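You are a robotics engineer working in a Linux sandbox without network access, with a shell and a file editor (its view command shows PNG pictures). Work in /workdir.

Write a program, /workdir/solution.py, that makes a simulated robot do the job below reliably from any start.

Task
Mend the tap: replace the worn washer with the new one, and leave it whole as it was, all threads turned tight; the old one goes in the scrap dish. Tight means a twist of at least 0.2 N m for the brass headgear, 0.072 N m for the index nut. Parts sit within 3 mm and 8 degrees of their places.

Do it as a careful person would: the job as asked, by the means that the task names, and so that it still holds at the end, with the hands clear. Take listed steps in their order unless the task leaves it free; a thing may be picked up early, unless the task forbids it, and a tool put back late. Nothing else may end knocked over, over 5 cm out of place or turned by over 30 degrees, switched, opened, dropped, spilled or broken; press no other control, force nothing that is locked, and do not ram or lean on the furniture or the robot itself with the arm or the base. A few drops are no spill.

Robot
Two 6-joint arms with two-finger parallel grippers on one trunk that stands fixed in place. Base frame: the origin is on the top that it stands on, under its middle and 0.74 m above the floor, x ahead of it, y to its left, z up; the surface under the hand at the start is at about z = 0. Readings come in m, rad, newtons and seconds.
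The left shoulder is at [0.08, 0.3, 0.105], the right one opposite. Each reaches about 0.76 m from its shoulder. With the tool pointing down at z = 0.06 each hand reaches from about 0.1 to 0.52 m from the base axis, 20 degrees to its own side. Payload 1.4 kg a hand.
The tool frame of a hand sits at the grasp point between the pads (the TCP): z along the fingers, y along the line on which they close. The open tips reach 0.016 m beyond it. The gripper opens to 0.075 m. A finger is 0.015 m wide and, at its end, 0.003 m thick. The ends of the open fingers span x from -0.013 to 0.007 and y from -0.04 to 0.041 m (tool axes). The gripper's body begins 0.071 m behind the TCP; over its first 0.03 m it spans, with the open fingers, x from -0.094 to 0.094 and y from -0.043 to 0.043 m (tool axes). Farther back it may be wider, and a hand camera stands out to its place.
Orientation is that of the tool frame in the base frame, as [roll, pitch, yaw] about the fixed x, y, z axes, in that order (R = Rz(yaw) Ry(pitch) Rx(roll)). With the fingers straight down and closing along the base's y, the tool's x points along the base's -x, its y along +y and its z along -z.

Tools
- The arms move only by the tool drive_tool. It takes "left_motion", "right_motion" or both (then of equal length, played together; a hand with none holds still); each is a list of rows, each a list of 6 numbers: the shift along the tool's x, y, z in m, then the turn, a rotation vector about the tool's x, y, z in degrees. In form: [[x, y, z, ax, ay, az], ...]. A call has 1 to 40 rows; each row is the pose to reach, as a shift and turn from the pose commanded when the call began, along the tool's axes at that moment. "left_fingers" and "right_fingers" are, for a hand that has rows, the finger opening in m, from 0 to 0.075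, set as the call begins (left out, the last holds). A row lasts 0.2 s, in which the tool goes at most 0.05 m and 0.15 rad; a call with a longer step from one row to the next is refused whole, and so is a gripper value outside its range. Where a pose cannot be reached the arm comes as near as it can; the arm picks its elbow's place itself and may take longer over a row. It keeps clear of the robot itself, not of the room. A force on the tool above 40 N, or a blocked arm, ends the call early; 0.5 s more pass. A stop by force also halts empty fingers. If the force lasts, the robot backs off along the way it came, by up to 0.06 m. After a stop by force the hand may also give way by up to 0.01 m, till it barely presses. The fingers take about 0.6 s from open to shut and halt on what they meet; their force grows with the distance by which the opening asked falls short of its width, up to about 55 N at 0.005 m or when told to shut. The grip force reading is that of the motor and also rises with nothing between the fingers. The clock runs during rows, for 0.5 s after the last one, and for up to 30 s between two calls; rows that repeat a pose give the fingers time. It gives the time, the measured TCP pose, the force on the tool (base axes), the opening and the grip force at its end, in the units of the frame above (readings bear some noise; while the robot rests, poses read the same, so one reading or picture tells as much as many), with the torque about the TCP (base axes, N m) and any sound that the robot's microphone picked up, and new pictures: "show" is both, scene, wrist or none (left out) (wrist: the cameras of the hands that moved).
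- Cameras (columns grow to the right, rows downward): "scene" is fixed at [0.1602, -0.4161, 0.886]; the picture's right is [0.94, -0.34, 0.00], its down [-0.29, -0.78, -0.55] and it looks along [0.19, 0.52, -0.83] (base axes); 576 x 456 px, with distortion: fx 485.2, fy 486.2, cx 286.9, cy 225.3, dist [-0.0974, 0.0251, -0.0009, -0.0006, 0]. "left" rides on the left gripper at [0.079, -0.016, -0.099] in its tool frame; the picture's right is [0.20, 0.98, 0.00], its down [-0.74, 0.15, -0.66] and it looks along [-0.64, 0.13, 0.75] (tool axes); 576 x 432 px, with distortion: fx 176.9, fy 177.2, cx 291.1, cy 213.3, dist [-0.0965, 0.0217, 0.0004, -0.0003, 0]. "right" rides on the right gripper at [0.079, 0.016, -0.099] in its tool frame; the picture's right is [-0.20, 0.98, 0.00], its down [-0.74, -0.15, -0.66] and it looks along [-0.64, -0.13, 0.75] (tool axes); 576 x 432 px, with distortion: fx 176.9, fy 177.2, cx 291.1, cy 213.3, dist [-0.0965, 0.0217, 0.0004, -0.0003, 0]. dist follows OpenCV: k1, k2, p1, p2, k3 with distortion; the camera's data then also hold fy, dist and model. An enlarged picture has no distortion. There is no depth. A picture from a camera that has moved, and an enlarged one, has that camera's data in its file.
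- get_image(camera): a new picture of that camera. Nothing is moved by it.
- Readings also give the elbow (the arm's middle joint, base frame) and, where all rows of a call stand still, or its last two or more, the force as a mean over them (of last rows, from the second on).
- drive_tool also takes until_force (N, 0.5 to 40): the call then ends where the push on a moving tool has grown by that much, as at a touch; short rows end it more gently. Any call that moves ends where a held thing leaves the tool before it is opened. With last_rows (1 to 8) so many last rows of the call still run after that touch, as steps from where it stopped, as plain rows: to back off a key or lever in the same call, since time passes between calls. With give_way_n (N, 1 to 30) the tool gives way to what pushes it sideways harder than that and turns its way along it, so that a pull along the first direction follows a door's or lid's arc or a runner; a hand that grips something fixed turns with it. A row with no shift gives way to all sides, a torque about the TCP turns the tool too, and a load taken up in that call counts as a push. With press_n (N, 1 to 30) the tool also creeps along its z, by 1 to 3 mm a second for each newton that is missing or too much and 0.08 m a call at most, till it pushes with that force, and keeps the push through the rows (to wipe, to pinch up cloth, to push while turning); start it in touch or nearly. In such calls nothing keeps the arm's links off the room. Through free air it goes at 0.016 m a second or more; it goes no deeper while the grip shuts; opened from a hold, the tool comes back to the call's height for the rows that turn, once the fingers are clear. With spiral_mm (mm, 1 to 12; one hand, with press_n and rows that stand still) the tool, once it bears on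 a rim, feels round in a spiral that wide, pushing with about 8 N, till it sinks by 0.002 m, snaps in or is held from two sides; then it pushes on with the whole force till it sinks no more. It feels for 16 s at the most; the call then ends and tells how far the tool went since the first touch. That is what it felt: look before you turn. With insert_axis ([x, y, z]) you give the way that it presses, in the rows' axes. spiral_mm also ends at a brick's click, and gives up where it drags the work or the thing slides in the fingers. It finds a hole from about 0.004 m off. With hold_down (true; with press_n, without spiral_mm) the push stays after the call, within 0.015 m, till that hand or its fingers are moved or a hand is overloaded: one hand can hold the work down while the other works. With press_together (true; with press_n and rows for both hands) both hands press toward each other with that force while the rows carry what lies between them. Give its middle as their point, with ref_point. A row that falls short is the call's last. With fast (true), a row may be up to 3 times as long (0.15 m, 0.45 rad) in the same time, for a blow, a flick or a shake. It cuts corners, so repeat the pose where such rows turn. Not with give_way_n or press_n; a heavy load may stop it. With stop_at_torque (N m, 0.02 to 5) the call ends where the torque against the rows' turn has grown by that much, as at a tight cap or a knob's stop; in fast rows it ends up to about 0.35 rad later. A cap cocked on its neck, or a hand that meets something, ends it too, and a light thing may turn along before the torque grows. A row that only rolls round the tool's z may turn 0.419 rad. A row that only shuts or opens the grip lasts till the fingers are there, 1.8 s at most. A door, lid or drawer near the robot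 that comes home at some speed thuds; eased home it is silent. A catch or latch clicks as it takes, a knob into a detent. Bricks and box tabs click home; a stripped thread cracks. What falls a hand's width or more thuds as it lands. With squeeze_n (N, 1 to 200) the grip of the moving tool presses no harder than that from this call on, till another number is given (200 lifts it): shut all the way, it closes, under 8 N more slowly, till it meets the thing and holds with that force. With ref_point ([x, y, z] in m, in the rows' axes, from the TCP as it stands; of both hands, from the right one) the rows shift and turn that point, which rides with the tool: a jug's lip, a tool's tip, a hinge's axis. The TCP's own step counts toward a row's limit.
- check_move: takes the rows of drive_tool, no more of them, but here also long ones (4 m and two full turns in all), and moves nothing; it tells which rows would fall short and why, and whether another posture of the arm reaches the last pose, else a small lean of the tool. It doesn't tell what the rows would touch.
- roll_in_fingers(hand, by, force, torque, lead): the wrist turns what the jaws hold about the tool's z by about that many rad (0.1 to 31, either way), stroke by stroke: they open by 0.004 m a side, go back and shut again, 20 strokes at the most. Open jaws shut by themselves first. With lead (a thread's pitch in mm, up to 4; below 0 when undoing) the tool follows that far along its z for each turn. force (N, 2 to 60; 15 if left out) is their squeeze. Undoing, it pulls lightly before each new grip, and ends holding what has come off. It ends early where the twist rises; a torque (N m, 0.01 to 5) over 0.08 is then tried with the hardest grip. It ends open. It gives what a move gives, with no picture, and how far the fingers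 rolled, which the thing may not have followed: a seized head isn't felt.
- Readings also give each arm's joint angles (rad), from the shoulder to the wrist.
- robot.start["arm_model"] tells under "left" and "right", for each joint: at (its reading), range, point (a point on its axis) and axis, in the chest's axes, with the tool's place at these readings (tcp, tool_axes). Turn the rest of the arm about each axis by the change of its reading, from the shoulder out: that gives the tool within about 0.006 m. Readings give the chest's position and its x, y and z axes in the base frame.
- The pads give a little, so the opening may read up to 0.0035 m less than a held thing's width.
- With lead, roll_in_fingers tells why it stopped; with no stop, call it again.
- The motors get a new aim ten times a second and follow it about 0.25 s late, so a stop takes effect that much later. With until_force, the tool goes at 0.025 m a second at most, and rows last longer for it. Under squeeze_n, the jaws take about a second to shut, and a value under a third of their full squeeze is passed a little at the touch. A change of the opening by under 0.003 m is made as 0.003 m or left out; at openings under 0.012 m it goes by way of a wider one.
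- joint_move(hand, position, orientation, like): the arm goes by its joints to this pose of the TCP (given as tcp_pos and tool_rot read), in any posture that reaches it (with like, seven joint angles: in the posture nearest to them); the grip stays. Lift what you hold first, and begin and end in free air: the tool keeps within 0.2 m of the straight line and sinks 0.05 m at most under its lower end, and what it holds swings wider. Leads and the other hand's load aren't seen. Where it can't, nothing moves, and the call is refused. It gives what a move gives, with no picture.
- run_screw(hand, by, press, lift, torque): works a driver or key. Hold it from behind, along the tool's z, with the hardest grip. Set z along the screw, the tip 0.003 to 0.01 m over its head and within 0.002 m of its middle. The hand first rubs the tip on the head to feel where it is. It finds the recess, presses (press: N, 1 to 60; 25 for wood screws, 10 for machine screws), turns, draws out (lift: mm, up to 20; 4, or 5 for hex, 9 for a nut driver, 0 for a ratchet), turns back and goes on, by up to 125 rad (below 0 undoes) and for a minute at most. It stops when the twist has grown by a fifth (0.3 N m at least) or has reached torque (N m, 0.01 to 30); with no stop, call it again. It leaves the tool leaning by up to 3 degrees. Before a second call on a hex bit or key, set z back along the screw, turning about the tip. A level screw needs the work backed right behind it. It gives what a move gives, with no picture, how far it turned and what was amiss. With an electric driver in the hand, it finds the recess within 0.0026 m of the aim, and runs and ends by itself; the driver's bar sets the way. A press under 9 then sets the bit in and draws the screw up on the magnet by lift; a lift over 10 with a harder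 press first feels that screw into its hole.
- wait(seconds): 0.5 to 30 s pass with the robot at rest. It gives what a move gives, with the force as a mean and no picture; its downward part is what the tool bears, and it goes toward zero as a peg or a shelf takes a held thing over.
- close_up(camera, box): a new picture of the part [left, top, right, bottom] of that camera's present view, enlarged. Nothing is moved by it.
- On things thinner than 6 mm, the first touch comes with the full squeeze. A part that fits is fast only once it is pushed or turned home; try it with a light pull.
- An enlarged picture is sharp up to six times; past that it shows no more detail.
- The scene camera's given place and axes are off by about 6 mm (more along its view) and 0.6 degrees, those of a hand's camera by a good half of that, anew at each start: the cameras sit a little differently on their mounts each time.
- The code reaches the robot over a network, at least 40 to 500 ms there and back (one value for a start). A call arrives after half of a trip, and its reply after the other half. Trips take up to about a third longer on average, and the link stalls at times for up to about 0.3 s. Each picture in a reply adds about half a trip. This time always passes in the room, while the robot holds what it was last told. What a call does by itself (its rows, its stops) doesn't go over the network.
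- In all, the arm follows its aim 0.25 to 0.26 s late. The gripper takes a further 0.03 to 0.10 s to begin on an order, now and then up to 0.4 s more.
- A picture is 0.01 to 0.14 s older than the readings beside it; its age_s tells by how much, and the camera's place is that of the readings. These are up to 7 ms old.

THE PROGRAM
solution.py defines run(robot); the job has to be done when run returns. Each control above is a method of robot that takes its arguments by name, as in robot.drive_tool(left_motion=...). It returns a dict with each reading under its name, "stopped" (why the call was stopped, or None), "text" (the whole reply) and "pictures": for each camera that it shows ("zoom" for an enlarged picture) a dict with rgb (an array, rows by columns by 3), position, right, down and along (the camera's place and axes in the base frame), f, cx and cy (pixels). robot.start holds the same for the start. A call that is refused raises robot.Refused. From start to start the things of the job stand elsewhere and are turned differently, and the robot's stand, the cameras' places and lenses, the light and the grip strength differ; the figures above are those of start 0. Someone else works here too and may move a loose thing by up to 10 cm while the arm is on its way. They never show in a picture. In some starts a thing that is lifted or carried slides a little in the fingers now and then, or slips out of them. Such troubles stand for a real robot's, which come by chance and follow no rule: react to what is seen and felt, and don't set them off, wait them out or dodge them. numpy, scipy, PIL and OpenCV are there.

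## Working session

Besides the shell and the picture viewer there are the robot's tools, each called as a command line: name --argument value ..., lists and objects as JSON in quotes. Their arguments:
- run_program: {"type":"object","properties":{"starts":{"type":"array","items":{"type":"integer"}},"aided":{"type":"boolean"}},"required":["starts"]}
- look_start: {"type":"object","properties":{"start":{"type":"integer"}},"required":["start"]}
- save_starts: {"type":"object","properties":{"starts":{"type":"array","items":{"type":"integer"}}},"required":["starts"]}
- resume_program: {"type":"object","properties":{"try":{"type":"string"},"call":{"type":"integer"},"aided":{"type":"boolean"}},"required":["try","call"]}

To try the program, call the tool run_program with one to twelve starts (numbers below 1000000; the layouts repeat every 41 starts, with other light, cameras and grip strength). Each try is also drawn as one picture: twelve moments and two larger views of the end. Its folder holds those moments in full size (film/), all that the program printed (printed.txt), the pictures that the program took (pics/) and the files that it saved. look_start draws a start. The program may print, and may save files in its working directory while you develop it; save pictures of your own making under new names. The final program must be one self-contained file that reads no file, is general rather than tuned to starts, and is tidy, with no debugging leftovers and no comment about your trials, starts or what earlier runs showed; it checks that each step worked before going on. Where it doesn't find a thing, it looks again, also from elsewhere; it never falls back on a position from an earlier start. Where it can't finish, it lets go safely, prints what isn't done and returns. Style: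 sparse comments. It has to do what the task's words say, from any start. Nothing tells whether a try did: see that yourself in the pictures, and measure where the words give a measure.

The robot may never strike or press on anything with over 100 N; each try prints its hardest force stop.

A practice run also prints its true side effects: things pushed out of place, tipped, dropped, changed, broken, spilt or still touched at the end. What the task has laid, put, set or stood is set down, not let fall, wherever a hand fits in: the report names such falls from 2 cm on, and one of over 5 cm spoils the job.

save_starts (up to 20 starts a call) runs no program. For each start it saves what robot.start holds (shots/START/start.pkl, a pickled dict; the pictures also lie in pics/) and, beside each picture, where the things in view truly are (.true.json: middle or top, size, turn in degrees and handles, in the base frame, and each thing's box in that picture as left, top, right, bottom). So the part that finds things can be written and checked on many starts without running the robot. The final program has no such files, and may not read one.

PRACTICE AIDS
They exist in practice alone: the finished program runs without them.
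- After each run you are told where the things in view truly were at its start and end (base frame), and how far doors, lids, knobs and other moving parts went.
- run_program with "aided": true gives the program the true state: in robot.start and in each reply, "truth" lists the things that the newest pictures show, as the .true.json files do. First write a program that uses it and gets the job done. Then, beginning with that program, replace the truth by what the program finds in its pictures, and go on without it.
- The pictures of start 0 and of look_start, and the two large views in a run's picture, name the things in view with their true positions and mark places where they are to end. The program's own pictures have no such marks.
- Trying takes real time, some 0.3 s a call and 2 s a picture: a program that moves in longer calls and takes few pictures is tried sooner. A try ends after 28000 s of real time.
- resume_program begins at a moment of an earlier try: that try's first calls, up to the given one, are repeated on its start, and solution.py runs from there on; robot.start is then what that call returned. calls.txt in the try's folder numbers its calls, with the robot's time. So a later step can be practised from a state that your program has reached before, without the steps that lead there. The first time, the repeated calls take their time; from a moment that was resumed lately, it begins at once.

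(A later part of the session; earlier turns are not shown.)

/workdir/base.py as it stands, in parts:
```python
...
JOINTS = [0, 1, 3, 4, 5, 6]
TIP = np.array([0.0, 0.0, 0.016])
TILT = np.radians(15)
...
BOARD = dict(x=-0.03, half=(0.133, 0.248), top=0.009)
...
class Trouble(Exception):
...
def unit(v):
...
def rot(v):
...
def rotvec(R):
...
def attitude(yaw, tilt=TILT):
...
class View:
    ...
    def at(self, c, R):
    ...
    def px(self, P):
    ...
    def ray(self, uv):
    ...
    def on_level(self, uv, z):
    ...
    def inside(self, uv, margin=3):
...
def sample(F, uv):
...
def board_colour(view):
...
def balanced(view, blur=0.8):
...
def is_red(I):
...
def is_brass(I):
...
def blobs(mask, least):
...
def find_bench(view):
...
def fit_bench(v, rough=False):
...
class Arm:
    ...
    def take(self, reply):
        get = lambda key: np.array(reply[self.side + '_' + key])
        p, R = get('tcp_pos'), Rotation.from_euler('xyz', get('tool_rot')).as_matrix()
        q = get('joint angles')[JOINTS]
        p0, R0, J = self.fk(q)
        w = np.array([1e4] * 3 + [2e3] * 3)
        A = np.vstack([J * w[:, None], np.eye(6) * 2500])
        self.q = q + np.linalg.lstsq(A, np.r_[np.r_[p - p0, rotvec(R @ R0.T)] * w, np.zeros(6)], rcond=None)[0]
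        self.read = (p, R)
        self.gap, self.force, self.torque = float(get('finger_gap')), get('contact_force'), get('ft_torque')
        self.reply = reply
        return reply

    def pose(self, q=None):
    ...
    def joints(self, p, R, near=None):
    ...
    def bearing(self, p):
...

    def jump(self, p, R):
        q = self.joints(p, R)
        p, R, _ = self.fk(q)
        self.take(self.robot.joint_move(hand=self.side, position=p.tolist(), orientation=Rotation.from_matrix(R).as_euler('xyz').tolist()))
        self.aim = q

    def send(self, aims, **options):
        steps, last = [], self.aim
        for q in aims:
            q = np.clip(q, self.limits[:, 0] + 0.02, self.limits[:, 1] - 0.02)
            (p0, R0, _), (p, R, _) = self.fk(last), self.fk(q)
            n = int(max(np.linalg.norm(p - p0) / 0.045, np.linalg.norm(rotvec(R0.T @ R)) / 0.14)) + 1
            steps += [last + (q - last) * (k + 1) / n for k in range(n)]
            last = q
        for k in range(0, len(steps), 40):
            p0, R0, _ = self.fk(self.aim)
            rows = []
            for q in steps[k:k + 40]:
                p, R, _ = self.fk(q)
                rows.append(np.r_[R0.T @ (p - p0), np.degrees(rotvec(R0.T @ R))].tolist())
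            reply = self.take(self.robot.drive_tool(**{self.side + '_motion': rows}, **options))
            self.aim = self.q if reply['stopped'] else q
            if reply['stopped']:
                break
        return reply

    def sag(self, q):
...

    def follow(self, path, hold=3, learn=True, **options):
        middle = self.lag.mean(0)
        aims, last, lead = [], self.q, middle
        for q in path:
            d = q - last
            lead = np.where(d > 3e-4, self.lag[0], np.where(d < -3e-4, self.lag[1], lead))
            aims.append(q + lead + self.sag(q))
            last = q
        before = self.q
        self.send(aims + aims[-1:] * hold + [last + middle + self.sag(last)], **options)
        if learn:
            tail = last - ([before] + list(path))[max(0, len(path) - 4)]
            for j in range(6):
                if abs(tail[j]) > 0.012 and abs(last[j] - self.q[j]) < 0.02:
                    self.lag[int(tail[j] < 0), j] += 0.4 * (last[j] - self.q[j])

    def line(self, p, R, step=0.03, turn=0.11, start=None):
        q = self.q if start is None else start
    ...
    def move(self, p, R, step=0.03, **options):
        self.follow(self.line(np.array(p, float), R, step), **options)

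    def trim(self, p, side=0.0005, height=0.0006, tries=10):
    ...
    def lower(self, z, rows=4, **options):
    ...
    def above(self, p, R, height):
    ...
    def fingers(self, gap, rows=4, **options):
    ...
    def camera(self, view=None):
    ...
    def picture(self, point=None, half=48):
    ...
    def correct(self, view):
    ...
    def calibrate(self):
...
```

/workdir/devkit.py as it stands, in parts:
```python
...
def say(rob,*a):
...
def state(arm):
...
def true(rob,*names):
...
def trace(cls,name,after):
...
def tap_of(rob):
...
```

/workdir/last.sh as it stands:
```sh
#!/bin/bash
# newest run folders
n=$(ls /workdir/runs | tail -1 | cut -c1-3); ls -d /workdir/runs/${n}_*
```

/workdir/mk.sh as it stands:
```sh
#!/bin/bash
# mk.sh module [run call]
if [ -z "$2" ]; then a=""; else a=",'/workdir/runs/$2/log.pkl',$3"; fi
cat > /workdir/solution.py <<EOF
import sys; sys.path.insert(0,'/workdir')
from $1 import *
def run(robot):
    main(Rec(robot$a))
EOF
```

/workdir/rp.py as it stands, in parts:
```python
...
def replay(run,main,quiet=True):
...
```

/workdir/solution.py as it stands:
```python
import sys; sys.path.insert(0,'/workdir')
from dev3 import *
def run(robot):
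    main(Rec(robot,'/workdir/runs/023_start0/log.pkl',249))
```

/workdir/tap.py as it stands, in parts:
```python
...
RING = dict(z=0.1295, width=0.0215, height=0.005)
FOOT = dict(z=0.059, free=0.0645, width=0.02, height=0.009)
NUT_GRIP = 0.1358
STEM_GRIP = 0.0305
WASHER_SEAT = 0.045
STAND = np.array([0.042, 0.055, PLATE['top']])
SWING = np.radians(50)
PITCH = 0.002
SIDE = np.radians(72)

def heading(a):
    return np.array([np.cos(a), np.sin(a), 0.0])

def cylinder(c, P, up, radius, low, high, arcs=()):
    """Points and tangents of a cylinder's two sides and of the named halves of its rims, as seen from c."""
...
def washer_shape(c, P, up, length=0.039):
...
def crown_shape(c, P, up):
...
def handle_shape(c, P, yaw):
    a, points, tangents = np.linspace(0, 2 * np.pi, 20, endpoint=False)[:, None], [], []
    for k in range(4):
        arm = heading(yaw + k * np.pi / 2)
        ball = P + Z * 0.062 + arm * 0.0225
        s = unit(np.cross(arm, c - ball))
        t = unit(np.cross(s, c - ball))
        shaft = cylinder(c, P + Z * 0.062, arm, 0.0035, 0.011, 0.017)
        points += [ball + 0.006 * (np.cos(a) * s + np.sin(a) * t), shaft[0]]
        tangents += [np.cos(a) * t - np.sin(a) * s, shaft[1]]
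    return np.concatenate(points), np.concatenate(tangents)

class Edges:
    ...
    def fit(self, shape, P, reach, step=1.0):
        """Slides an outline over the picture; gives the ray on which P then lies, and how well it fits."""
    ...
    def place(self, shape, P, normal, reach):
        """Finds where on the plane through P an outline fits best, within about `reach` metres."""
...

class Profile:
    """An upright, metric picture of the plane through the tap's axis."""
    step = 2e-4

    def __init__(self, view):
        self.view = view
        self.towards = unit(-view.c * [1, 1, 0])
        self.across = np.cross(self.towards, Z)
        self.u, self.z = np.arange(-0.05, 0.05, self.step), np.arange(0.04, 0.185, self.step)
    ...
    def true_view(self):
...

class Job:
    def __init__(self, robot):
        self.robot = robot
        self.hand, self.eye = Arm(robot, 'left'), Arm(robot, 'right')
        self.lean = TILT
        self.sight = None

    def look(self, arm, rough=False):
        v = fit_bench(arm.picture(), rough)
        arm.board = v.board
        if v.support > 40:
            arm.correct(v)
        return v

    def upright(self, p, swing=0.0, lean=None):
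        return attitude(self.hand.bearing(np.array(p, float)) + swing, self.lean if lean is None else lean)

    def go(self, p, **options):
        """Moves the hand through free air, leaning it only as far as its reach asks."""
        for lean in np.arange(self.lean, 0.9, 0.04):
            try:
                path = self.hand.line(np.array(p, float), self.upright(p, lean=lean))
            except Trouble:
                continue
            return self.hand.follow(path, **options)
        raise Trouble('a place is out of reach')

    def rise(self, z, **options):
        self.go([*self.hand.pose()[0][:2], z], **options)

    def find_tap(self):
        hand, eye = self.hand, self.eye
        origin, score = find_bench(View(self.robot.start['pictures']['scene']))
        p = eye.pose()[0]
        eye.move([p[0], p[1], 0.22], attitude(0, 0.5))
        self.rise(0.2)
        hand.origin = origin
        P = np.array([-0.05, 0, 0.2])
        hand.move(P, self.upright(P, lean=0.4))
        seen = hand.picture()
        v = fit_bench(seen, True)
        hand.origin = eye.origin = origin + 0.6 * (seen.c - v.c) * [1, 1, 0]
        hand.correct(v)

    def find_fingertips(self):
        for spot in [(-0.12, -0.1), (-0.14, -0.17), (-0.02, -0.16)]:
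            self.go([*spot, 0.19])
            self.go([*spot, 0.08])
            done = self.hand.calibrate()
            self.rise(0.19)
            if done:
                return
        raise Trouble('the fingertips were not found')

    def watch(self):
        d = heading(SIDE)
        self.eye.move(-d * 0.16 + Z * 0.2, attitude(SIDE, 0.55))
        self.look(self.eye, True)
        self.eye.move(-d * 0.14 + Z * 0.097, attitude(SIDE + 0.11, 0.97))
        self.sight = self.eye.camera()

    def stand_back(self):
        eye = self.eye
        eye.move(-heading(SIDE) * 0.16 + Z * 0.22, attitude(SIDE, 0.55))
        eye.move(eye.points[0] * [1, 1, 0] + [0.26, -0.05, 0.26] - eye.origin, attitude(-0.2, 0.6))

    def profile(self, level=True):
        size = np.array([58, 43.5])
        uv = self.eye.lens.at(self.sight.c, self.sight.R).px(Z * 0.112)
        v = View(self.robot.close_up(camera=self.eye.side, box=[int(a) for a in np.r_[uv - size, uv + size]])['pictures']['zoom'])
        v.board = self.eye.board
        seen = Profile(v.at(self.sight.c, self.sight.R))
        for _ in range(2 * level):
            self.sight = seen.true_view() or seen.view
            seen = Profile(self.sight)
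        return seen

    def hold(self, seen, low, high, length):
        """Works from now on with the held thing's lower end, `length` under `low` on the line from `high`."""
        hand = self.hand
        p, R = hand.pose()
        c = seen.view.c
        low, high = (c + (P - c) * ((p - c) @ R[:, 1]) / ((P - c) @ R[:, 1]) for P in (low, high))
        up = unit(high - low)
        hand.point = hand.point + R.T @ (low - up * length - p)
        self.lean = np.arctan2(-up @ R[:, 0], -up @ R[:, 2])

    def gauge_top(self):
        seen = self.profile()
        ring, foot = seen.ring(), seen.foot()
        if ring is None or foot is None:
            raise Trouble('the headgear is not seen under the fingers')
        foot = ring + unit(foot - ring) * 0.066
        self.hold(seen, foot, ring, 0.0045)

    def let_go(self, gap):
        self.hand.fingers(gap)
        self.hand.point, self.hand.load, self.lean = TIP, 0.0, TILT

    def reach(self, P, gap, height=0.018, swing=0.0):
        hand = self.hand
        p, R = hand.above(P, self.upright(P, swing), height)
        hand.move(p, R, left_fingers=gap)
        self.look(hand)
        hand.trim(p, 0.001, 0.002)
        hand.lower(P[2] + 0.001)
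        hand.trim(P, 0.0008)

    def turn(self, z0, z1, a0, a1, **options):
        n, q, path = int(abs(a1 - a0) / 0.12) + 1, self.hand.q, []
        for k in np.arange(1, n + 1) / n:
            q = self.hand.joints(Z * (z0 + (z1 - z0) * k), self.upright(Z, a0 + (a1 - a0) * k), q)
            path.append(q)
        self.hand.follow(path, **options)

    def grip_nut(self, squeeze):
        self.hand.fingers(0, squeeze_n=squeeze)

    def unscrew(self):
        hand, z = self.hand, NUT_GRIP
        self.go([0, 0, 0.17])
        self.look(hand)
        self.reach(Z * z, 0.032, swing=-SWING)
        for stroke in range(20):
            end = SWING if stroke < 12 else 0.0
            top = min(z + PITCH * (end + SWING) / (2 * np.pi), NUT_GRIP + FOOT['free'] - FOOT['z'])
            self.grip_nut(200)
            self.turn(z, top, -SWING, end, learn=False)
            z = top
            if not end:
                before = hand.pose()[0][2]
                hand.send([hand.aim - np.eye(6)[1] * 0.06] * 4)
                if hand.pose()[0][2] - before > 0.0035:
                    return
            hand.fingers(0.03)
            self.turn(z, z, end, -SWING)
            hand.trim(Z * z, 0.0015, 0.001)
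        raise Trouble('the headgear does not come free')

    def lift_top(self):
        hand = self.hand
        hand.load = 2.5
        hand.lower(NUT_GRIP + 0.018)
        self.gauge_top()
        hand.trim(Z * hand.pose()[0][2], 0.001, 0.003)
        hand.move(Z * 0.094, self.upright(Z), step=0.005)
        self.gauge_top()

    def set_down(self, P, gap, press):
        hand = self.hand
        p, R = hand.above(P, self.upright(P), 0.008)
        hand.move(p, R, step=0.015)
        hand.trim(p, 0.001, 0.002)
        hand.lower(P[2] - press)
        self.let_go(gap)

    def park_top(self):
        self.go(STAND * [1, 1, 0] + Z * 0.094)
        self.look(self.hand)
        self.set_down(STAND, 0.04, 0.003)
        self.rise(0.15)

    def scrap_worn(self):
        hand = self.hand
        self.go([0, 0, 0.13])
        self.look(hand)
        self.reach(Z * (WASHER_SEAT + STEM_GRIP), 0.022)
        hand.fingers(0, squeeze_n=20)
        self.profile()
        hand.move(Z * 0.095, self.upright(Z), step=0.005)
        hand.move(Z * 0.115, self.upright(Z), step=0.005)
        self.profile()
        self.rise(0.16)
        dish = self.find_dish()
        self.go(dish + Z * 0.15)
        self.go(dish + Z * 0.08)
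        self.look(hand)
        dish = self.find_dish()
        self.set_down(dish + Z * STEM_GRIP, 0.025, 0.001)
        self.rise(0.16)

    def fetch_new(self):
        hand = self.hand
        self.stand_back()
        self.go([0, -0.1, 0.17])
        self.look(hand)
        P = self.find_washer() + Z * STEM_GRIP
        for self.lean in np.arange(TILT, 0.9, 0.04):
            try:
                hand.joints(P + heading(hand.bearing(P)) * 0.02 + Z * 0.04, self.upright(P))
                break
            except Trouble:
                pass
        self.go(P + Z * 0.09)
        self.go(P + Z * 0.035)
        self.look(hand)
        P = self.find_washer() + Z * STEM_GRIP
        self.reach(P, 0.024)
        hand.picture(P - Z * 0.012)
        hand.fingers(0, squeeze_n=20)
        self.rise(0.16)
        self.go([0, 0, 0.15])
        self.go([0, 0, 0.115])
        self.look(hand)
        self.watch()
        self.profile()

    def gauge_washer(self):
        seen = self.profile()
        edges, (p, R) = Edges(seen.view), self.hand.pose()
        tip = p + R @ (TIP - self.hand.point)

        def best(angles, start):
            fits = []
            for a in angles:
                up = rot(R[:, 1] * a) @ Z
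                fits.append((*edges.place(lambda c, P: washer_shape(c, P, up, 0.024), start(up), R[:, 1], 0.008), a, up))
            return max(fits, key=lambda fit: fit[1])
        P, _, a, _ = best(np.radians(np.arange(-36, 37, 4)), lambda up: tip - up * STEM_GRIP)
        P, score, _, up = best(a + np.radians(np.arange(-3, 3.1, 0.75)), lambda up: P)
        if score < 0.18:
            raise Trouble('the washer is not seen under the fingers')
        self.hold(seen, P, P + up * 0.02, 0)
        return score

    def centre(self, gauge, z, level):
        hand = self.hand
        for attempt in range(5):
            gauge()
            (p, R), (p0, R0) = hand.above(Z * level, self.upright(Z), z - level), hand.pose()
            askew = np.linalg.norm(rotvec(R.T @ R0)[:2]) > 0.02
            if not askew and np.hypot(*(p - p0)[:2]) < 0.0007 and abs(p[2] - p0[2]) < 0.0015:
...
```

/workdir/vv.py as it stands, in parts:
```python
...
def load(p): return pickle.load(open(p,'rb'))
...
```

View /tmp/a.png

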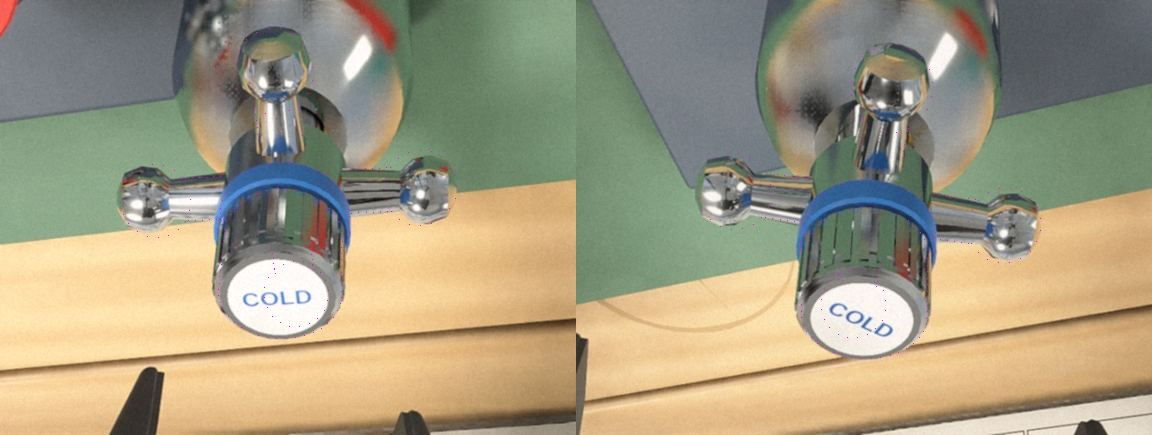

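```bash
cd /workdir && cat > /tmp/h.py <<'E'
from rp import *
import dev3,base
from tap import *
from vv import load
PICS=[]
trace(base.Arm,'picture',lambda A,r,*a,**k: PICS.append((A.robot.n,a,r)))
r=replay('024_start0',dev3.main)
S=[(v,STAND if n==165 else Z*.059,84 if n==165 else 66) for n,a,v in PICS if a and n in (165,r.n)]
for d in sorted(glob.glob('runs/020_*')):
    w=load(glob.glob(d+'/v_002*')[0])['view']; v=load(glob.glob(d+'/v_005*')[0])['view']
    u=object.__new__(base.View); u.__dict__.update(v.__dict__); u.board=base.board_colour(w); S.append((u,Z*.059,0))
D=[]
for v,P,y in S:
    E=Edges(v); P,s=E.place(lambda c,P: crown_shape(c,P,Z),P,Z,.012); D.append((E,P,y)); print(P*1000,s)
def shape(c,P,yaw,h,R,r,rs):
    a, points, tangents = np.linspace(0, 2 * np.pi, 20, endpoint=False)[:, None], [], []
    for k in range(4):
        arm = heading(yaw + k * np.pi / 2)
        ball = P + Z * h + arm * R
        s = unit(np.cross(arm, c - ball)); t = unit(np.cross(s, c - ball))
        shaft = cylinder(c, P + Z * h, arm, rs, 0.011, 0.017)
        points += [ball + r * (np.cos(a) * s + np.sin(a) * t), shaft[0]]
        tangents += [np.cos(a) * t - np.sin(a) * s, shaft[1]]
    p,t=np.concatenate(points), np.concatenate(tangents)
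    f=unit((c-P)*[1,1,0]); ok=((p-P)@f>0)|(np.abs((p-P)@np.cross(f,Z))>.012)
    return p[ok],t[ok]
import itertools
best=[]
for pr in itertools.product([.060,.061,.062,.063],[.022,.0225,.023,.0235],[.0052,.0056,.006],[.0032,.0037,.0042]):
    best.append((np.mean([E.fit(shape(E.view.c,P,np.radians(y),*pr),P,2)[1] for E,P,y in D]),pr))
best.sort(reverse=True); print(best[:4]); pr=best[0][1]
for E,P,y in D:
    yaws=np.radians(np.arange(0,90,1.5)); sc=np.array([E.fit(shape(E.view.c,P,a,*pr),P,2)[1] for a in yaws]); print(y,np.degrees(yaws[sc.argmax()]),''.join('0123456789ABCDEFGHIJKLMNOP'[max(0,int(x*100))] for x in sc))
E
PYTHONPATH=. python /tmp/h.py
```

```text
Traceback (most recent call last):
  File "/tmp/h.py", line 1, in <module>
    from rp import *
  File "/workdir/rp.py", line 3, in <module>
    from devkit import *
  File "/workdir/devkit.py", line 2, in <module>
    import pickle,os,sys,time,glob,numpy as np,cv2,traceback
ModuleNotFoundError: No module named 'cv2'
```

```bash
cd /workdir && cp /tmp/h.py t_h.py && python t_h.py
```

```text
[41.34 53.89 23.  ] 0.21722235
[ 0.31  0.35 59.  ] 0.23044844
[ 0.49 -0.   59.  ] 0.20272186
[ 0.93  0.27 59.  ] 0.20668626
[-0.08 -1.   59.  ] 0.20020437
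[-0.84 -0.6  59.  ] 0.20774432
[(np.float32(0.157792), (0.062, 0.0235, 0.0052, 0.0032)), (np.float32(0.15441312), (0.061, 0.0235, 0.0052, 0.0032)), (np.float32(0.13969816), (0.062, 0.023, 0.0052, 0.0032)), (np.float32(0.13929117), (0.061, 0.023, 0.0052, 0.0032))]
84 84.0 7655533322332222201111000000100012221111222232333344468BEDB9
66 66.0 34433222210000020000000113333332333333368ABEFEB7764422221122
0 1.5000000000000002 FFA6555553322211221111111101000000000012223333233333235556AB
0 0.0 GEB6544343333321121110000110021121111110112332332334334566AE
0 0.0 HFA95655533222222210111100100101112111111111232323532345779F
0 88.5 FD88754554322311111111111121111111000111111233333334333458CF
```

```bash
cd /workdir && python - <<'E'
s=open('tap.py').read()
s=s.replace("arm * 0.0225","arm * 0.0235").replace("arm, 0.0035, 0.011, 0.017)","arm, 0.003, 0.011, 0.017)").replace("ball + 0.006 * (","ball + 0.0051 * (")
s=s.replace("""        tangents += [np.cos(a) * t - np.sin(a) * s, shaft[1]]
    return np.concatenate(points), np.concatenate(tangents)
""","""        tangents += [np.cos(a) * t - np.sin(a) * s, shaft[1]]
    points, front = np.concatenate(points), unit((c - P) * [1, 1, 0])
    shown = ((points - P) @ front > 0) | (np.abs((points - P) @ np.cross(front, Z)) > 0.012)
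    return points[shown], np.concatenate(tangents)[shown]
""")
open('tap.py','w').write(s)
E
./mk.sh dev4 024_start0 314
```

```text
(no output)
```

resume_program --try "024_start0" --call 314 --aided true

```text
start 0: the program ran to its end; ended at 668 s after 21 calls; force stops 0; side effects: none; picture: runs/025_start0/film.png
truly, at the start (base frame, m): new washer middle [0.433, -0.032, 0.029], turned -34.0 degrees; brass headgear middle [0.375, 0.1, 0.1], turned -90.0 degrees; chrome shroud middle [0.375, 0.1, 0.086], turned -90.0 degrees; cross handle middle [0.375, 0.1, 0.121], turned -90.0 degrees; marker ring middle [0.375, 0.1, 0.129], turned -90.0 degrees; index nut middle [0.375, 0.1, 0.139], turned -90.0 degrees; tap scrap top [0.375, 0.275, 0.013], turned -90.0 degrees; red shorts middle [0.411, -0.294, 0.033], its own corners (two of the hem, then the upper outer ends) [[0.363, -0.284, 0.001], [0.369, -0.402, 0.001], [0.478, -0.414, 0.005], [0.504, -0.266, 0.003]], the middle of its top edge [0.433, -0.371, 0.001], 18% lying open; scrap dish middle [0.375, 0.275, 0.02], turned -90.0 degrees; spare tap body middle [0.358, 0.1, 0.039], turned -90.0 degrees; tap mending board middle [0.345, 0.1, 0.005], turned -90.0 degrees; teal t-shirt middle [0.419, 0.525, 0.035], its own corners (two of the hem, then the upper outer ends) [[0.338, 0.53, 0.002], [0.414, 0.548, 0.001], [0.435, 0.427, 0.001], [0.358, 0.598, 0.003]], the middle of its top edge [0.511, 0.472, 0.002], 17% lying open; tea towel middle [0.722, -0.261, 0.191], its own corners [[0.856, -0.25, 0.088], [0.611, -0.25, 0.066], [0.593, -0.272, 0.082], [0.833, -0.266, 0.065]], 10% lying open; tap leaflet middle [0.673, 0.097, 0.133], turned -91.0 degrees; tea towel middle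 [0.784, -0.259, -0.104], its own corners [[0.927, -0.249, -0.205], [0.661, -0.246, -0.229], [0.642, -0.265, -0.205], [0.913, -0.268, -0.225]], 10% lying open
truly, at the end (base frame, m): fibre seal middle [0.375, 0.1, 0.069], turned -91.0 degrees; brass headgear middle [0.375, 0.1, 0.1], turned 62.0 degrees; chrome shroud middle [0.375, 0.1, 0.086], turned 62.0 degrees; cross handle middle [0.375, 0.1, 0.121], turned 32.0 degrees; marker ring middle [0.375, 0.1, 0.129], turned 32.0 degrees; index nut middle [0.375, 0.1, 0.139], turned 9.0 degrees; worn washer middle [0.376, 0.275, 0.033], turned -60.0 degrees; tap scrap top [0.375, 0.275, 0.013], turned -90.0 degrees; spare tap body middle [0.358, 0.1, 0.039], turned -90.0 degrees; tap mending board middle [0.345, 0.1, 0.005], turned -90.0 degrees; scrap dish middle [0.375, 0.275, 0.02], turned -90.0 degrees; red shorts middle [0.411, -0.294, 0.033], its own corners (two of the hem, then the upper outer ends) [[0.363, -0.284, 0.001], [0.369, -0.402, 0.001], [0.478, -0.414, 0.004], [0.504, -0.266, 0.003]], the middle of its top edge [0.433, -0.371, 0.001], 18% lying open; tap leaflet middle [0.673, 0.097, 0.133], turned -91.0 degrees; teal t-shirt middle [0.419, 0.525, 0.035], its own corners (two of the hem, then the upper outer ends) [[0.338, 0.53, 0.002], [0.414, 0.548, 0.001], [0.435, 0.427, 0.001], [0.358, 0.598, 0.003]], the middle of its top edge [0.511, 0.472, 0.002], 17% lying open
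```

```bash
cd /workdir; cut -c1-150 $(./last.sh)/dev.txt | sed 's/| new.*//'
```

```text
315 top [-0.4  0.7 59. ] 0.23936789 headgear [  0   0 100] y66 t0
315 yaw 64.5 0.16564322
315 swing 6.088495243163449
318 look left 246 p [ -1.9  -0.6 140.3] yaw -24 tilt 18.0 side -0.5 gap 69.9 Tz -0.03
331 reach [  0.   0. 121.] p [ -0.4  -0.9 121.3] yaw -1 tilt 13.0 side -4.9 gap 69.9 Tz -0.04
332 grip p [  1.7   4.6 121.1] yaw 1 tilt 13.6 side -3.5 gap 38.3 Tz 0.03 37.0
333 step -6 p [  5.6   2.1 121.9] yaw -31 tilt 15.9 side -1.6 gap 37.7 Tz 0.56 33.5 roll lag -115 None
334    ring None headgear [  0   0 100] y62 t0 | handle [  0   0 121] y33 t0 | nut [  0   0 139] y10 t0 
```

```bash
cd /workdir && python - <<'E'
s=open('base.py').read()
def sub(a,b):
    global s
    assert s.count(a)==1,a
    s=s.replace(a,b)
a=s.index("    def jump("); b=s.index("    def send(")
s=s[:a]+'''    def sync(self):
        """Makes the commanded pose, from which all rows count, a known one."""
        p, R = self.read
        self.aim = self.q
        try:
            self.take(self.robot.joint_move(hand=self.side, position=p.tolist(), like=self.angles.tolist(),
                                            orientation=Rotation.from_matrix(R).as_euler('xyz').tolist()))
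        except self.robot.Refused:
            pass

'''+s[b:]
sub("        q = get('joint angles')[JOINTS]\n","        self.angles = get('joint angles')\n        q = self.angles[JOINTS]\n")
sub("""            self.aim = self.q if reply['stopped'] else q
            if reply['stopped']:
                break
        return reply
""","""            self.aim = q
            if reply['stopped'] or 'out of reach' in reply['text']:
                self.sync()
                return False
        return True
""")
sub("""        self.send(aims + aims[-1:] * hold + [last + middle + self.sag(last)], **options)
        if learn:
""","""        arrived = self.send(aims + aims[-1:] * hold + [last + middle + self.sag(last)] * relax, **options)
        if learn and arrived:
""")
sub("def follow(self, path, hold=3, learn=True, **options):","def follow(self, path, hold=3, learn=True, relax=True, **options):")
sub("""                    self.lag[int(tail[j] < 0), j] += 0.4 * (last[j] - self.q[j])
""","""                    self.lag[int(tail[j] < 0), j] += 0.4 * (last[j] - self.q[j])
        return arrived
""")
sub("        self.follow(self.line(np.array(p, float), R, step), **options)","        return self.follow(self.line(np.array(p, float), R, step), **options)")
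open('base.py','w').write(s)
s=open('tap.py').read()
s=s[:s.index("class Job:")]
sub("SIDE = np.radians(72)\n","SIDE = np.radians(72)\nQUARTER = np.pi / 2\nENTRY_YAW = np.radians(41)\nDISH = dict(floor=0.013, rim=0.031)\nOVER_ALL = 0.165\n")
sub("class Profile:",'''def locate_dish(view):
    step = 0.003
    x, y = np.arange(-0.22, 0.2, step), np.arange(-0.3, 0.36, step)
    uv = view.px(x[:, None, None] * X + y[None, :, None] * Y + Z * 0.027)
    red = np.float32(is_red(sample(balanced(view), uv)) & view.inside(uv))
    radius = np.hypot(*np.mgrid[-28:29, -28:29]) * step
    pattern = np.where(radius < 0.048, 1, -1.0 * (radius > 0.06) * (radius < 0.084))
    score = cv2.filter2D(red, -1, np.float32(pattern), borderType=cv2.BORDER_CONSTANT) / (pattern > 0).sum()
    i, j = np.nonzero(blobs(score > score.max() - 0.05, 1)[0])
    return np.array([x[i].mean(), y[j].mean(), DISH['floor']]) if score.max() > 0.6 else None

def brass_spots(view):
    spots = []
    for blob in blobs(is_brass(balanced(view, 0.6)), 6)[:30]:
        uv = np.argwhere(blob).mean(0)[::-1]
        P = view.on_level(uv, 0.022)
        on_board = (np.abs(P[:2] - [BOARD['x'], 0]) < np.add(BOARD['half'], 0.05)).all() and view.ray(uv)[2] < 0
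        if on_board and np.hypot(*view.on_level(uv, 0.065)[:2]) > 0.025:
            spots.append(P * [1, 1, 0] + Z * BOARD['top'])
    return spots

def hand_points(gap):
    """Corners of the fingers and the housing, in the tool's axes from the fingertips."""
    finger = [[sx * (0.0055 + 0.42 * d), sy * (gap / 2 + 0.003 + 0.33 * d), -d]
              for d in np.arange(0, 0.088, 0.011) for sx in (-1, 0, 1) for sy in (-1, -0.5, 0, 0.5, 1)]
    housing = [[x, y, -d] for x in np.linspace(-0.05, 0.094, 9) for y in np.linspace(-0.043, 0.043, 6) for d in (0.087, 0.117)]
    return np.array(finger + housing)

class Profile:''')
s+='''class Job:
    def __init__(self, robot):
        self.robot = robot
        self.hand, self.eye = Arm(robot, 'left'), Arm(robot, 'right')
        self.lean, self.sight, self.stand = TILT, None, None
        self.held = None

    def look(self, arm):
        """Corrects the arm's reading of its pose from the edges of the plate and the board."""
        seen = arm.picture()
        v = fit_bench(seen)
        if v.support < 80:
            v = fit_bench(seen, rough=True)
        arm.board = seen.board
        if v.support >= 80:
            arm.correct(v)
        return arm.camera(seen)

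    def upright(self, p, swing=0.0, lean=None):
        return attitude(self.hand.bearing(np.array(p, float)) + swing, self.lean if lean is None else lean)

    def check_hold(self):
        if self.held and self.hand.gap < 0.003:
            name, self.held = self.held, None
            self.let_go(0.03)
            raise Lost(f'the {name} slipped out of the fingers')

    def go(self, p, swing=0.0, **options):
        """Moves the hand through free air, leaning it only as far as its reach asks."""
        for _ in range(3):
            for lean in np.arange(self.lean, 0.9, 0.04):
                try:
                    path = self.hand.line(np.array(p, float), self.upright(p, swing, lean))
                    break
                except Trouble:
                    pass
            else:
                raise Trouble('a place is out of reach')
            arrived = self.hand.follow(path, **options)
            self.check_hold()
            if arrived:
                return
        raise Trouble('the way is blocked')

    def rise(self, z, swing=0.0, **options):
        self.go([*self.hand.pose()[0][:2], z], swing, **options)

    def clearance(self, P, R, gap):
        points = P + hand_points(gap) @ R.T
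        posts = [(0, 0, 0.026, 0.086)] + [(x, 0, 0.014, 0.062) for x in (-0.035, -0.06, -0.085)]
        if self.stand is not None:
            posts += [(*self.stand[:2], 0.029, self.stand[2] + 0.068), (*self.stand[:2], 0.011, self.stand[2] + 0.088)]
        return min(np.maximum(np.hypot(points[:, 0] - x, points[:, 1] - y) - r, points[:, 2] - top).min() for x, y, r, top in posts)

    def stance(self, P, gap):
        """The swing and lean with which the hand reaches a place on the board and best keeps clear of the tap."""
        choices = []
        for swing in np.radians([0, 20, -20, 40, -40, 60, -60]):
            for lean in np.arange(TILT, 0.8, 0.04):
                R = self.upright(P, swing, lean)
                try:
                    self.hand.joints(P + heading(self.hand.bearing(P)) * 0.015 + Z * 0.04, R)
                except Trouble:
                    continue
                choices.append((min(self.clearance(P, R, gap), 0.015) - 0.002 * (abs(swing) + lean), swing, lean))
                break
        if not choices:
            raise Trouble('a place is out of reach')
        return max(choices)[1:]

    def find_tap(self):
        hand, eye = self.hand, self.eye
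        for arm in (eye, hand):
            arm.sync()
            arm.move(arm.pose()[0] * [1, 1, 0] + Z * 0.22, attitude(0, 0.5))
        origin, score = find_bench(View(self.robot.start['pictures']['scene']))
        if score < 0.45:
            for arm in (eye, hand):
                arm.move(arm.points[0] * [1, 1.4, 0] + [0.2, 0, 0.25], attitude(arm.points[0][1] * 1.5, 0.6))
            origin, score = max((find_bench(view) for view in (View(self.robot.get_image(camera='scene')['pictures']['scene']),
                                                               hand.picture(), eye.picture())), key=lambda found: found[1])
        if score < 0.3:
            raise Trouble('the tap was not found')
        hand.origin = origin
        for P in np.array([[-0.05, 0, 0.2], [-0.03, 0.05, 0.22], [0, -0.05, 0.22]]):
            hand.move(P, self.upright(P, lean=0.45))
            seen = hand.picture()
            v = fit_bench(seen, rough=True)
            if v.support >= 150:
                hand.origin = eye.origin = origin + 0.6 * (seen.c - v.c) * [1, 1, 0]
                hand.correct(v)
                return
        raise Trouble('the tap was not found from close by')

    def find_fingertips(self):
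        for spot in [(-0.12, -0.1), (-0.14, -0.17), (-0.03, -0.17), (-0.13, -0.13)]:
            self.go([*spot, 0.19])
            self.go([*spot, 0.085])
            done = self.hand.calibrate()
            self.rise(0.19)
            if done:
                return self.go(Z * 0.18)
        raise Trouble('the fingertips were not found')

    def watch(self):
        """Brings the other hand's camera beside the tap, level with its mouth."""
        eye, d = self.eye, heading(SIDE)
        eye.move(-d * 0.17 + Z * 0.2, attitude(SIDE, 0.55))
        v = fit_bench(eye.picture(), rough=True)
        eye.board = v.board
        if v.support >= 80:
            eye.correct(v)
        eye.move(-d * 0.14 + Z * 0.097, attitude(SIDE + 0.11, 0.97))
        self.sight = eye.camera()

    def stand_back(self):
        eye = self.eye
        if self.sight is not None:
            self.sight = None
            eye.move(-heading(SIDE) * 0.17 + Z * 0.22, attitude(SIDE, 0.55))
            eye.move(eye.points[0] * [1, 1, 0] + [0.26, -0.05, 0.26] - eye.origin, attitude(-0.2, 0.6))

    def profile(self):
        if self.sight is None:
            self.watch()
        size = np.array([58, 43.5])
        uv = self.eye.lens.at(self.sight.c, self.sight.R).px(Z * 0.112)
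        v = View(self.robot.close_up(camera=self.eye.side, box=[int(a) for a in np.r_[uv - size, uv + size]])['pictures']['zoom'])
        v.board = self.eye.board
        seen = Profile(v.at(self.sight.c, self.sight.R))
        for _ in range(2):
            self.sight = seen.true_view() or seen.view
            seen = Profile(self.sight)
        return seen

    def carry_by(self, seen, low, high, beyond):
        """From now on the hand steers the held thing's lower end, and leans so that the thing is upright."""
        hand, c = self.hand, seen.view.c
        p, R = hand.pose()
        low, high = (c + (P - c) * ((p - c) @ R[:, 1]) / ((P - c) @ R[:, 1]) for P in (low, high))
        up = unit(high - low)
        hand.point = hand.point + R.T @ (low - up * beyond - p)
        self.lean = np.arctan2(-up @ R[:, 0], -up @ R[:, 2])

    def gauge_top(self):
        self.check_hold()
        seen = self.profile()
        ring, foot = seen.ring(), seen.foot()
        if ring is None or foot is None:
            raise Trouble('the headgear is not seen under the fingers')
        self.carry_by(seen, ring + unit(foot - ring) * 0.066, ring, 0.0045)

    def gauge_washer(self):
        self.check_hold()
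        seen = self.profile()
        edges, (p, R) = Edges(seen.view), self.hand.pose()
        tip = p + R @ (TIP - self.hand.point)

        def best(angles, start):
            fits = []
            for a in angles:
                up = rot(R[:, 1] * a) @ Z
                fits.append((*edges.place(lambda c, P: washer_shape(c, P, up, 0.024), start(up), R[:, 1], 0.008), a, up))
            return max(fits, key=lambda fit: fit[1])
        P, _, a, _ = best(np.radians(np.arange(-36, 37, 4)), lambda up: tip - up * STEM_GRIP)
        P, score, _, up = best(a + np.radians(np.arange(-3, 3.1, 0.75)), lambda up: P)
        if score < 0.18:
            raise Trouble('the washer is not seen under the fingers')
        self.carry_by(seen, P, P + up * 0.02, 0)
        return score

    def find_top(self, P):
        """Where the tap's top stands on its foot near P, and which way its handle points."""
        edges = Edges(self.hand.picture(P + Z * 0.07))
        P, score = edges.place(lambda c, P: crown_shape(c, P, Z), P, Z, 0.012)
        yaws = np.radians(np.arange(0, 90, 1.5))
        fits = [edges.fit(handle_shape(edges.view.c, P, yaw), P, 2)[1] for yaw in yaws]
        self.scores = (score, max(fits))
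        return (P, yaws[np.argmax(fits)]) if score > 0.13 else (None, None)

    def find_washer(self, P):
        v = self.hand.picture(P + Z * 0.015)
        P, score = Edges(v).place(lambda c, P: washer_shape(c, P, Z), P, Z, 0.02)
        stem = is_brass(sample(balanced(v), v.px(P + Z * np.linspace(0.01, 0.036, 20)[:, None])))
        self.scores = (score, stem.mean())
        return P if score > 0.2 and stem.mean() > 0.4 else None

    def search(self, places, find, name):
        for place in places:
            self.rise(OVER_ALL)
            self.go([*place, OVER_ALL])
            found = find(self.look(self.hand))
            if found is not None:
                return found
        raise Trouble(f'the {name} was not found')

    def let_go(self, gap):
        self.hand.fingers(gap)
        self.hand.point, self.hand.load, self.lean, self.held = TIP, 0.0, TILT, None

    def grip(self, name, widths, squeeze=200):
        self.hand.fingers(0, squeeze_n=squeeze)
        self.held = name if widths[0] < self.hand.gap < widths[1] else None
        return self.held

    def reach(self, P, gap, swing=0.0, find=lambda P: P):
        """Lowers the open fingers to P, which `find` checks from close by."""
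        hand = self.hand
        for _ in range(3):
            hand.move(*hand.above(P, self.upright(P, swing), 0.018), left_fingers=gap)
            self.look(hand)
            P, aim = find(P), P
            if P is None or np.linalg.norm(P - aim) < 0.005:
                break
        if P is not None:
            hand.trim(hand.above(P, self.upright(P, swing), 0.018)[0], 0.0015, 0.003)
            hand.lower(P[2] + 0.002)
            hand.trim(P, 0.0008)
        return P

    def set_down(self, P, gap, press, swing=0.0):
        hand = self.hand
        p, R = hand.above(P, self.upright(P, swing), 0.008)
        hand.move(p, R, step=0.015)
        hand.trim(p, 0.001, 0.002)
        self.check_hold()
        hand.lower(P[2] - press)
        self.let_go(gap)

    def turn(self, z0, z1, a0, a1, **options):
        n, q, path = int(abs(a1 - a0) / 0.12) + 1, self.hand.q, []
        for k in np.arange(1, n + 1) / n:
            q = self.hand.joints(Z * (z0 + (z1 - z0) * k), self.upright(Z, a0 + (a1 - a0) * k), q)
            path.append(q)
        self.hand.follow(path, **options)

    def grip_nut(self, z, swing):
        for _ in range(3):
            self.hand.trim(Z * z, 0.0015, 0.001)
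            if self.grip('top', NUT_WIDTH):
                return
            self.let_go(0.034)
            self.rise(z + 0.02, swing)
            self.reach(Z * z, 0.034, swing)
        raise Trouble('the fingers do not find the index nut')

    def unscrew(self):
        """Turns the whole top out by its nut, till a light pull lifts it."""
        hand, z = self.hand, NUT_GRIP
        self.go(Z * 0.17)
        self.look(hand)
        self.reach(Z * z, 0.032, -SWING)
        for stroke in range(24):
            end = SWING if stroke < 11 else 0.0
            top = min(z + PITCH * (end + SWING) / (2 * np.pi), NUT_GRIP + FOOT['free'] - FOOT['z'])
            self.grip_nut(z, -SWING)
            self.turn(z, top, -SWING, end, learn=False)
            z = top
            if not end:
                before = hand.pose()[0][2]
                hand.send([hand.aim - np.eye(6)[1] * 0.06] * 4)
                if hand.pose()[0][2] - before > 0.004:
                    return
                hand.send([hand.aim + np.eye(6)[1] * 0.06] * 2)
            self.let_go(0.03)
            self.turn(z, z, end, -SWING)
        raise Trouble('the headgear does not come free')

    def park_top(self):
        hand = self.hand
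        hand.load = TOP_WEIGHT
        hand.lower(NUT_GRIP + 0.018)
        self.gauge_top()
        hand.trim(Z * hand.pose()[0][2], 0.0015, 0.003)
        hand.move(Z * 0.095, self.upright(Z), step=0.005)
        self.gauge_top()
        self.go(STAND * [1, 1, 0] + Z * 0.095)
        self.look(hand)
        self.set_down(STAND, 0.04, 0.003)
        self.rise(0.135)
        self.stand = self.find_top(STAND)[0]
        if self.stand is None:
            raise Trouble('the top does not stand where it was put')

    def scrap_worn(self):
        hand = self.hand
        self.go(Z * 0.135)
        self.reach(Z * (WASHER_SEAT + STEM_GRIP), 0.022)
        if not self.grip('worn washer', STEM_WIDTH, 25):
            raise Trouble('the fingers do not find the worn washer')
        hand.move(Z * 0.115, self.upright(Z), step=0.005)
        self.gauge_washer()
        dish = self.search([(0, 0.1), (-0.03, 0.2), (0, -0.05)], lambda view: locate_dish(view), 'scrap dish')
        for _ in range(4):
            swing = self.stance(dish + Z * STEM_GRIP, 0.025)[0]
            self.go(dish * [1, 1, 0] + Z * 0.13, swing)
            self.go(dish + Z * 0.045, swing)
            dish, aim = locate_dish(self.look(hand)), dish
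            if dish is None:
                dish = self.search([aim[:2], (0, 0.1), (-0.03, 0.2), (0, -0.05)], locate_dish, 'scrap dish')
            elif np.linalg.norm(dish - aim) < 0.015:
                break
        self.set_down(dish, 0.025, 0.001, swing)
        self.rise(OVER_ALL, swing)

    def fetch_new(self):
        grip = Z * STEM_GRIP

        def spot(view):
            return next((P for P in map(self.find_washer, brass_spots(view)[:4]) if P is not None), None)

        def close(P):
            P = self.find_washer(P - grip)
            return None if P is None else P + grip
        self.stand_back()
        for _ in range(5):
            P = self.search([(0, -0.1), (-0.08, -0.17), (0, 0.1), (0.03, -0.2), (-0.08, 0.03)], spot, 'new washer') + grip
            swing, self.lean = self.stance(P, 0.026)
            self.go(P * [1, 1, 0] + Z * 0.14, swing)
            self.go(P + Z * 0.04, swing)
            if self.reach(P, 0.026, swing, close) is not None and self.grip('new washer', STEM_WIDTH, 25):
                self.rise(0.08, swing)
                self.rise(OVER_ALL, swing)
                return
            self.let_go(0.026)
            self.rise(0.1, swing)
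        raise Trouble('the fingers do not get the new washer')

    def centre(self, gauge, z, level):
        """Holds the thing at height z so that the shoulder alone brings it upright over the mouth at `level`."""
        hand = self.hand
        for _ in range(5):
            gauge()
            (p, R), (p0, R0) = hand.above(Z * level, self.upright(Z), z - level), hand.pose()
            askew = np.linalg.norm(rotvec(R @ R0.T)[:2]) > 0.025
            if not askew and np.hypot(*(p - p0)[:2]) < 0.0007 and abs(p[2] - p0[2]) < 0.0015:
                return
            if askew or np.linalg.norm(p - p0) > 0.004:
                hand.move(p + Z * 0.002, R, step=0.005)
                self.look(hand)
            hand.trim(p, 0.0004, 0.001)

    def sink(self, z):
        if self.hand.pose()[0][2] > z + 0.001:
            self.hand.lower(z)
        return self.hand.pose()[0][2] < z + 0.0025

    def seat_washer(self):
        hand = self.hand
        self.go(Z * OVER_ALL)
        self.go(Z * 0.118)
        self.look(hand)
        for _ in range(4):
            self.centre(self.gauge_washer, 0.077, 0.069)
            if self.sink(0.07) and self.sink(0.064):
                break
            hand.lower(0.08)
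        else:
            raise Trouble('the new washer does not enter the tap')
        p, R = hand.above(Z * WASHER_SEAT, self.upright(Z), 0.005)
        hand.move(p, R, step=0.004)
        hand.trim(p, 0.001, 0.0015)
        self.sink(WASHER_SEAT - 0.0005)
        self.let_go(0.022)
        self.rise(0.135)
        self.profile()

    def fetch_top(self):
        hand, grip = self.hand, Z * (NUT_GRIP - FOOT['z'])
        self.go(self.stand + grip + Z * 0.035, left_fingers=0.034)
        self.look(hand)
        P, yaw = self.find_top(self.stand)
        if P is None:
            raise Trouble('the top is not where it was put')
        swing = (yaw + hand.bearing(Z) - hand.bearing(P) - ENTRY_YAW + QUARTER / 2) % QUARTER - QUARTER / 2
        self.reach(P + grip, 0.034, swing)
        if not self.grip('top', NUT_WIDTH):
            raise Trouble('the fingers do not find the index nut')
        hand.point, hand.load, self.stand = TIP - hand.pose()[1].T @ grip, TOP_WEIGHT, None
        hand.lower(P[2] + 0.012)
        self.rise(0.098)
        self.go(Z * 0.098)
        self.look(hand)

    def seat_top(self):
        hand = self.hand
        for _ in range(4):
            self.centre(self.gauge_top, 0.089, 0.078)
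            if self.sink(0.081) and self.sink(0.076):
                self.gauge_top()
                hand.trim(hand.above(Z * 0.07, self.upright(Z), 0.005)[0], 0.0006, 0.002)
                if self.sink(0.067):
                    self.sink(0.063)
                    return self.let_go(0.032)
            hand.lower(0.092)
        raise Trouble('the headgear does not enter the tap')

    def nut_height(self):
        ring = self.profile().ring()
        if ring is None:
            raise Trouble('the top is not seen on the tap')
        return ring[2] + NUT_GRIP - RING['z']

    def handle_yaw(self, z=NUT_GRIP):
        yaw = self.find_top(Z * (z - NUT_GRIP + FOOT['z']))[1]
        if yaw is None:
            raise Trouble('the handle is not seen')
        return yaw

    def screw_in(self):
        """Turns the top in by its nut, till the fingers slip round it and the handle stands still."""
        swing, yaw = 0.0, None
        for stroke in range(24):
            z = self.nut_height()
            half = SWING if z > NUT_GRIP + 0.0025 else 0.6
            self.turn(z, z, swing, half)
            if not stroke:
                self.look(self.hand)
            if half < SWING:
                yaw, before = self.handle_yaw(z), yaw
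                if before is not None and (before - yaw + 0.1) % QUARTER < 0.3:
                    return yaw, half
            else:
                yaw = None
            self.grip_nut(z, half)
            self.turn(z, z - 0.001, half, -half, learn=False, relax=False)
            self.let_go(0.03)
            swing = -half
        raise Trouble('the headgear does not screw home')

    def pull_up(self, yaw):
        """A last pull on the handle, which tightens both threads and leaves it square to the spout."""
        hand = self.hand
        angle = yaw if 0.25 < yaw < 1.05 else 0.5
        swing = (yaw - hand.bearing(Z) + 0.5) % QUARTER - 0.5
        hand.fingers(0.072)
        hand.point = TIP * 0.3
        self.reach(Z * 0.121, 0.072, swing)
        self.grip('handle', (0.05, 0.06))
        self.turn(0.121, 0.121, swing, swing - angle - 0.05, learn=False, relax=False, hold=5)
        self.let_go(0.072)
        self.rise(0.145, swing - angle)
        self.go(Z * 0.15)
        self.look(hand)
        self.handle_yaw()

    def mend(self):
        self.find_tap()
        self.find_fingertips()
        self.watch()
        self.unscrew()
        self.park_top()
        self.scrap_worn()
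        self.fetch_new()
        self.seat_washer()
        self.fetch_top()
        self.seat_top()
        self.pull_up(self.screw_in()[0])
        self.rise(0.2)
        self.stand_back()
'''
sub("STEM_GRIP = 0.0305\n","STEM_GRIP = 0.0305\nNUT_WIDTH, STEM_WIDTH = (0.017, 0.0202), (0.004, 0.009)\nTOP_WEIGHT = 2.5\n")
sub("def heading(a):","class Lost(Trouble):\n    pass\n\ndef heading(a):")
open('tap.py','w').write(s)
E
cat > dev.py <<'E'
from devkit import *
from tap import *
import tap
S=lambda J,*a: say(J.robot,*a)
trace(Job,'look',lambda J,v,arm,*a: S(J,'look',state(arm)))
trace(Job,'gauge_top',lambda J,r: S(J,'gauge',state(J.hand),'point',J.hand.point*1000,f'lean {np.degrees(J.lean):.1f}',true(J.robot,'headgear')))
trace(Job,'gauge_washer',lambda J,r: S(J,'gauge',f'{r:.2f}',state(J.hand),'point',J.hand.point*1000,f'lean {np.degrees(J.lean):.1f}',true(J.robot,J.held)))
trace(Job,'reach',lambda J,r,P,*a,**k: S(J,'reach',None if r is None else r*1000,state(J.hand)))
trace(Job,'grip',lambda J,r,*a,**k: S(J,'grip',r,state(J.hand),J.hand.reply['left_grasp_force']))
trace(Job,'sink',lambda J,r,z: S(J,'sink',z,r,state(J.hand)))
trace(Job,'stance',lambda J,r,P,g: S(J,'stance',P*1000,np.degrees(r)))
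trace(Job,'find_top',lambda J,r,P: S(J,'top',r[0] is not None and (r[0]*1000,round(np.degrees(r[1]))),np.round(np.array(J.scores)*100),true(J.robot,'headgear','handle','nut')))
trace(Job,'find_washer',lambda J,r,P: S(J,'washer',r is not None and r*1000,np.round(np.array(J.scores)*100),true(J.robot,'new')))
trace(Job,'turn',lambda J,r,*a,**k: k and S(J,'turn',state(J.hand)))
trace(Job,'nut_height',lambda J,r: S(J,f'nut {r*1000:.1f}',true(J.robot,'headgear','handle','nut')))
trace(Job,'set_down',lambda J,r,P,*a: S(J,'set down',P*1000,state(J.hand)))
for n in ['find_tap','find_fingertips','watch','unscrew','park_top','scrap_worn','fetch_new','seat_washer','fetch_top','seat_top','screw_in','pull_up']:
    trace(Job,n,lambda J,r,*a,n=n: S(J,'==',n,f"t {J.robot.last.get('t',0):.0f}"))
JOB=[]
def main(rob):
    tap_of(rob); J=Job(rob); JOB.append(J)
    try: J.mend()
    except Trouble as e: S(J,'TROUBLE',e); print('TROUBLE',e); J.robot.get_image(camera='scene'); J.hand.picture()
    S(J,'END',true(rob,'headgear','handle','nut','new','worn','seal','dish'))
E
./mk.sh dev; python -c "import dev"
```

```text
(no output)
```

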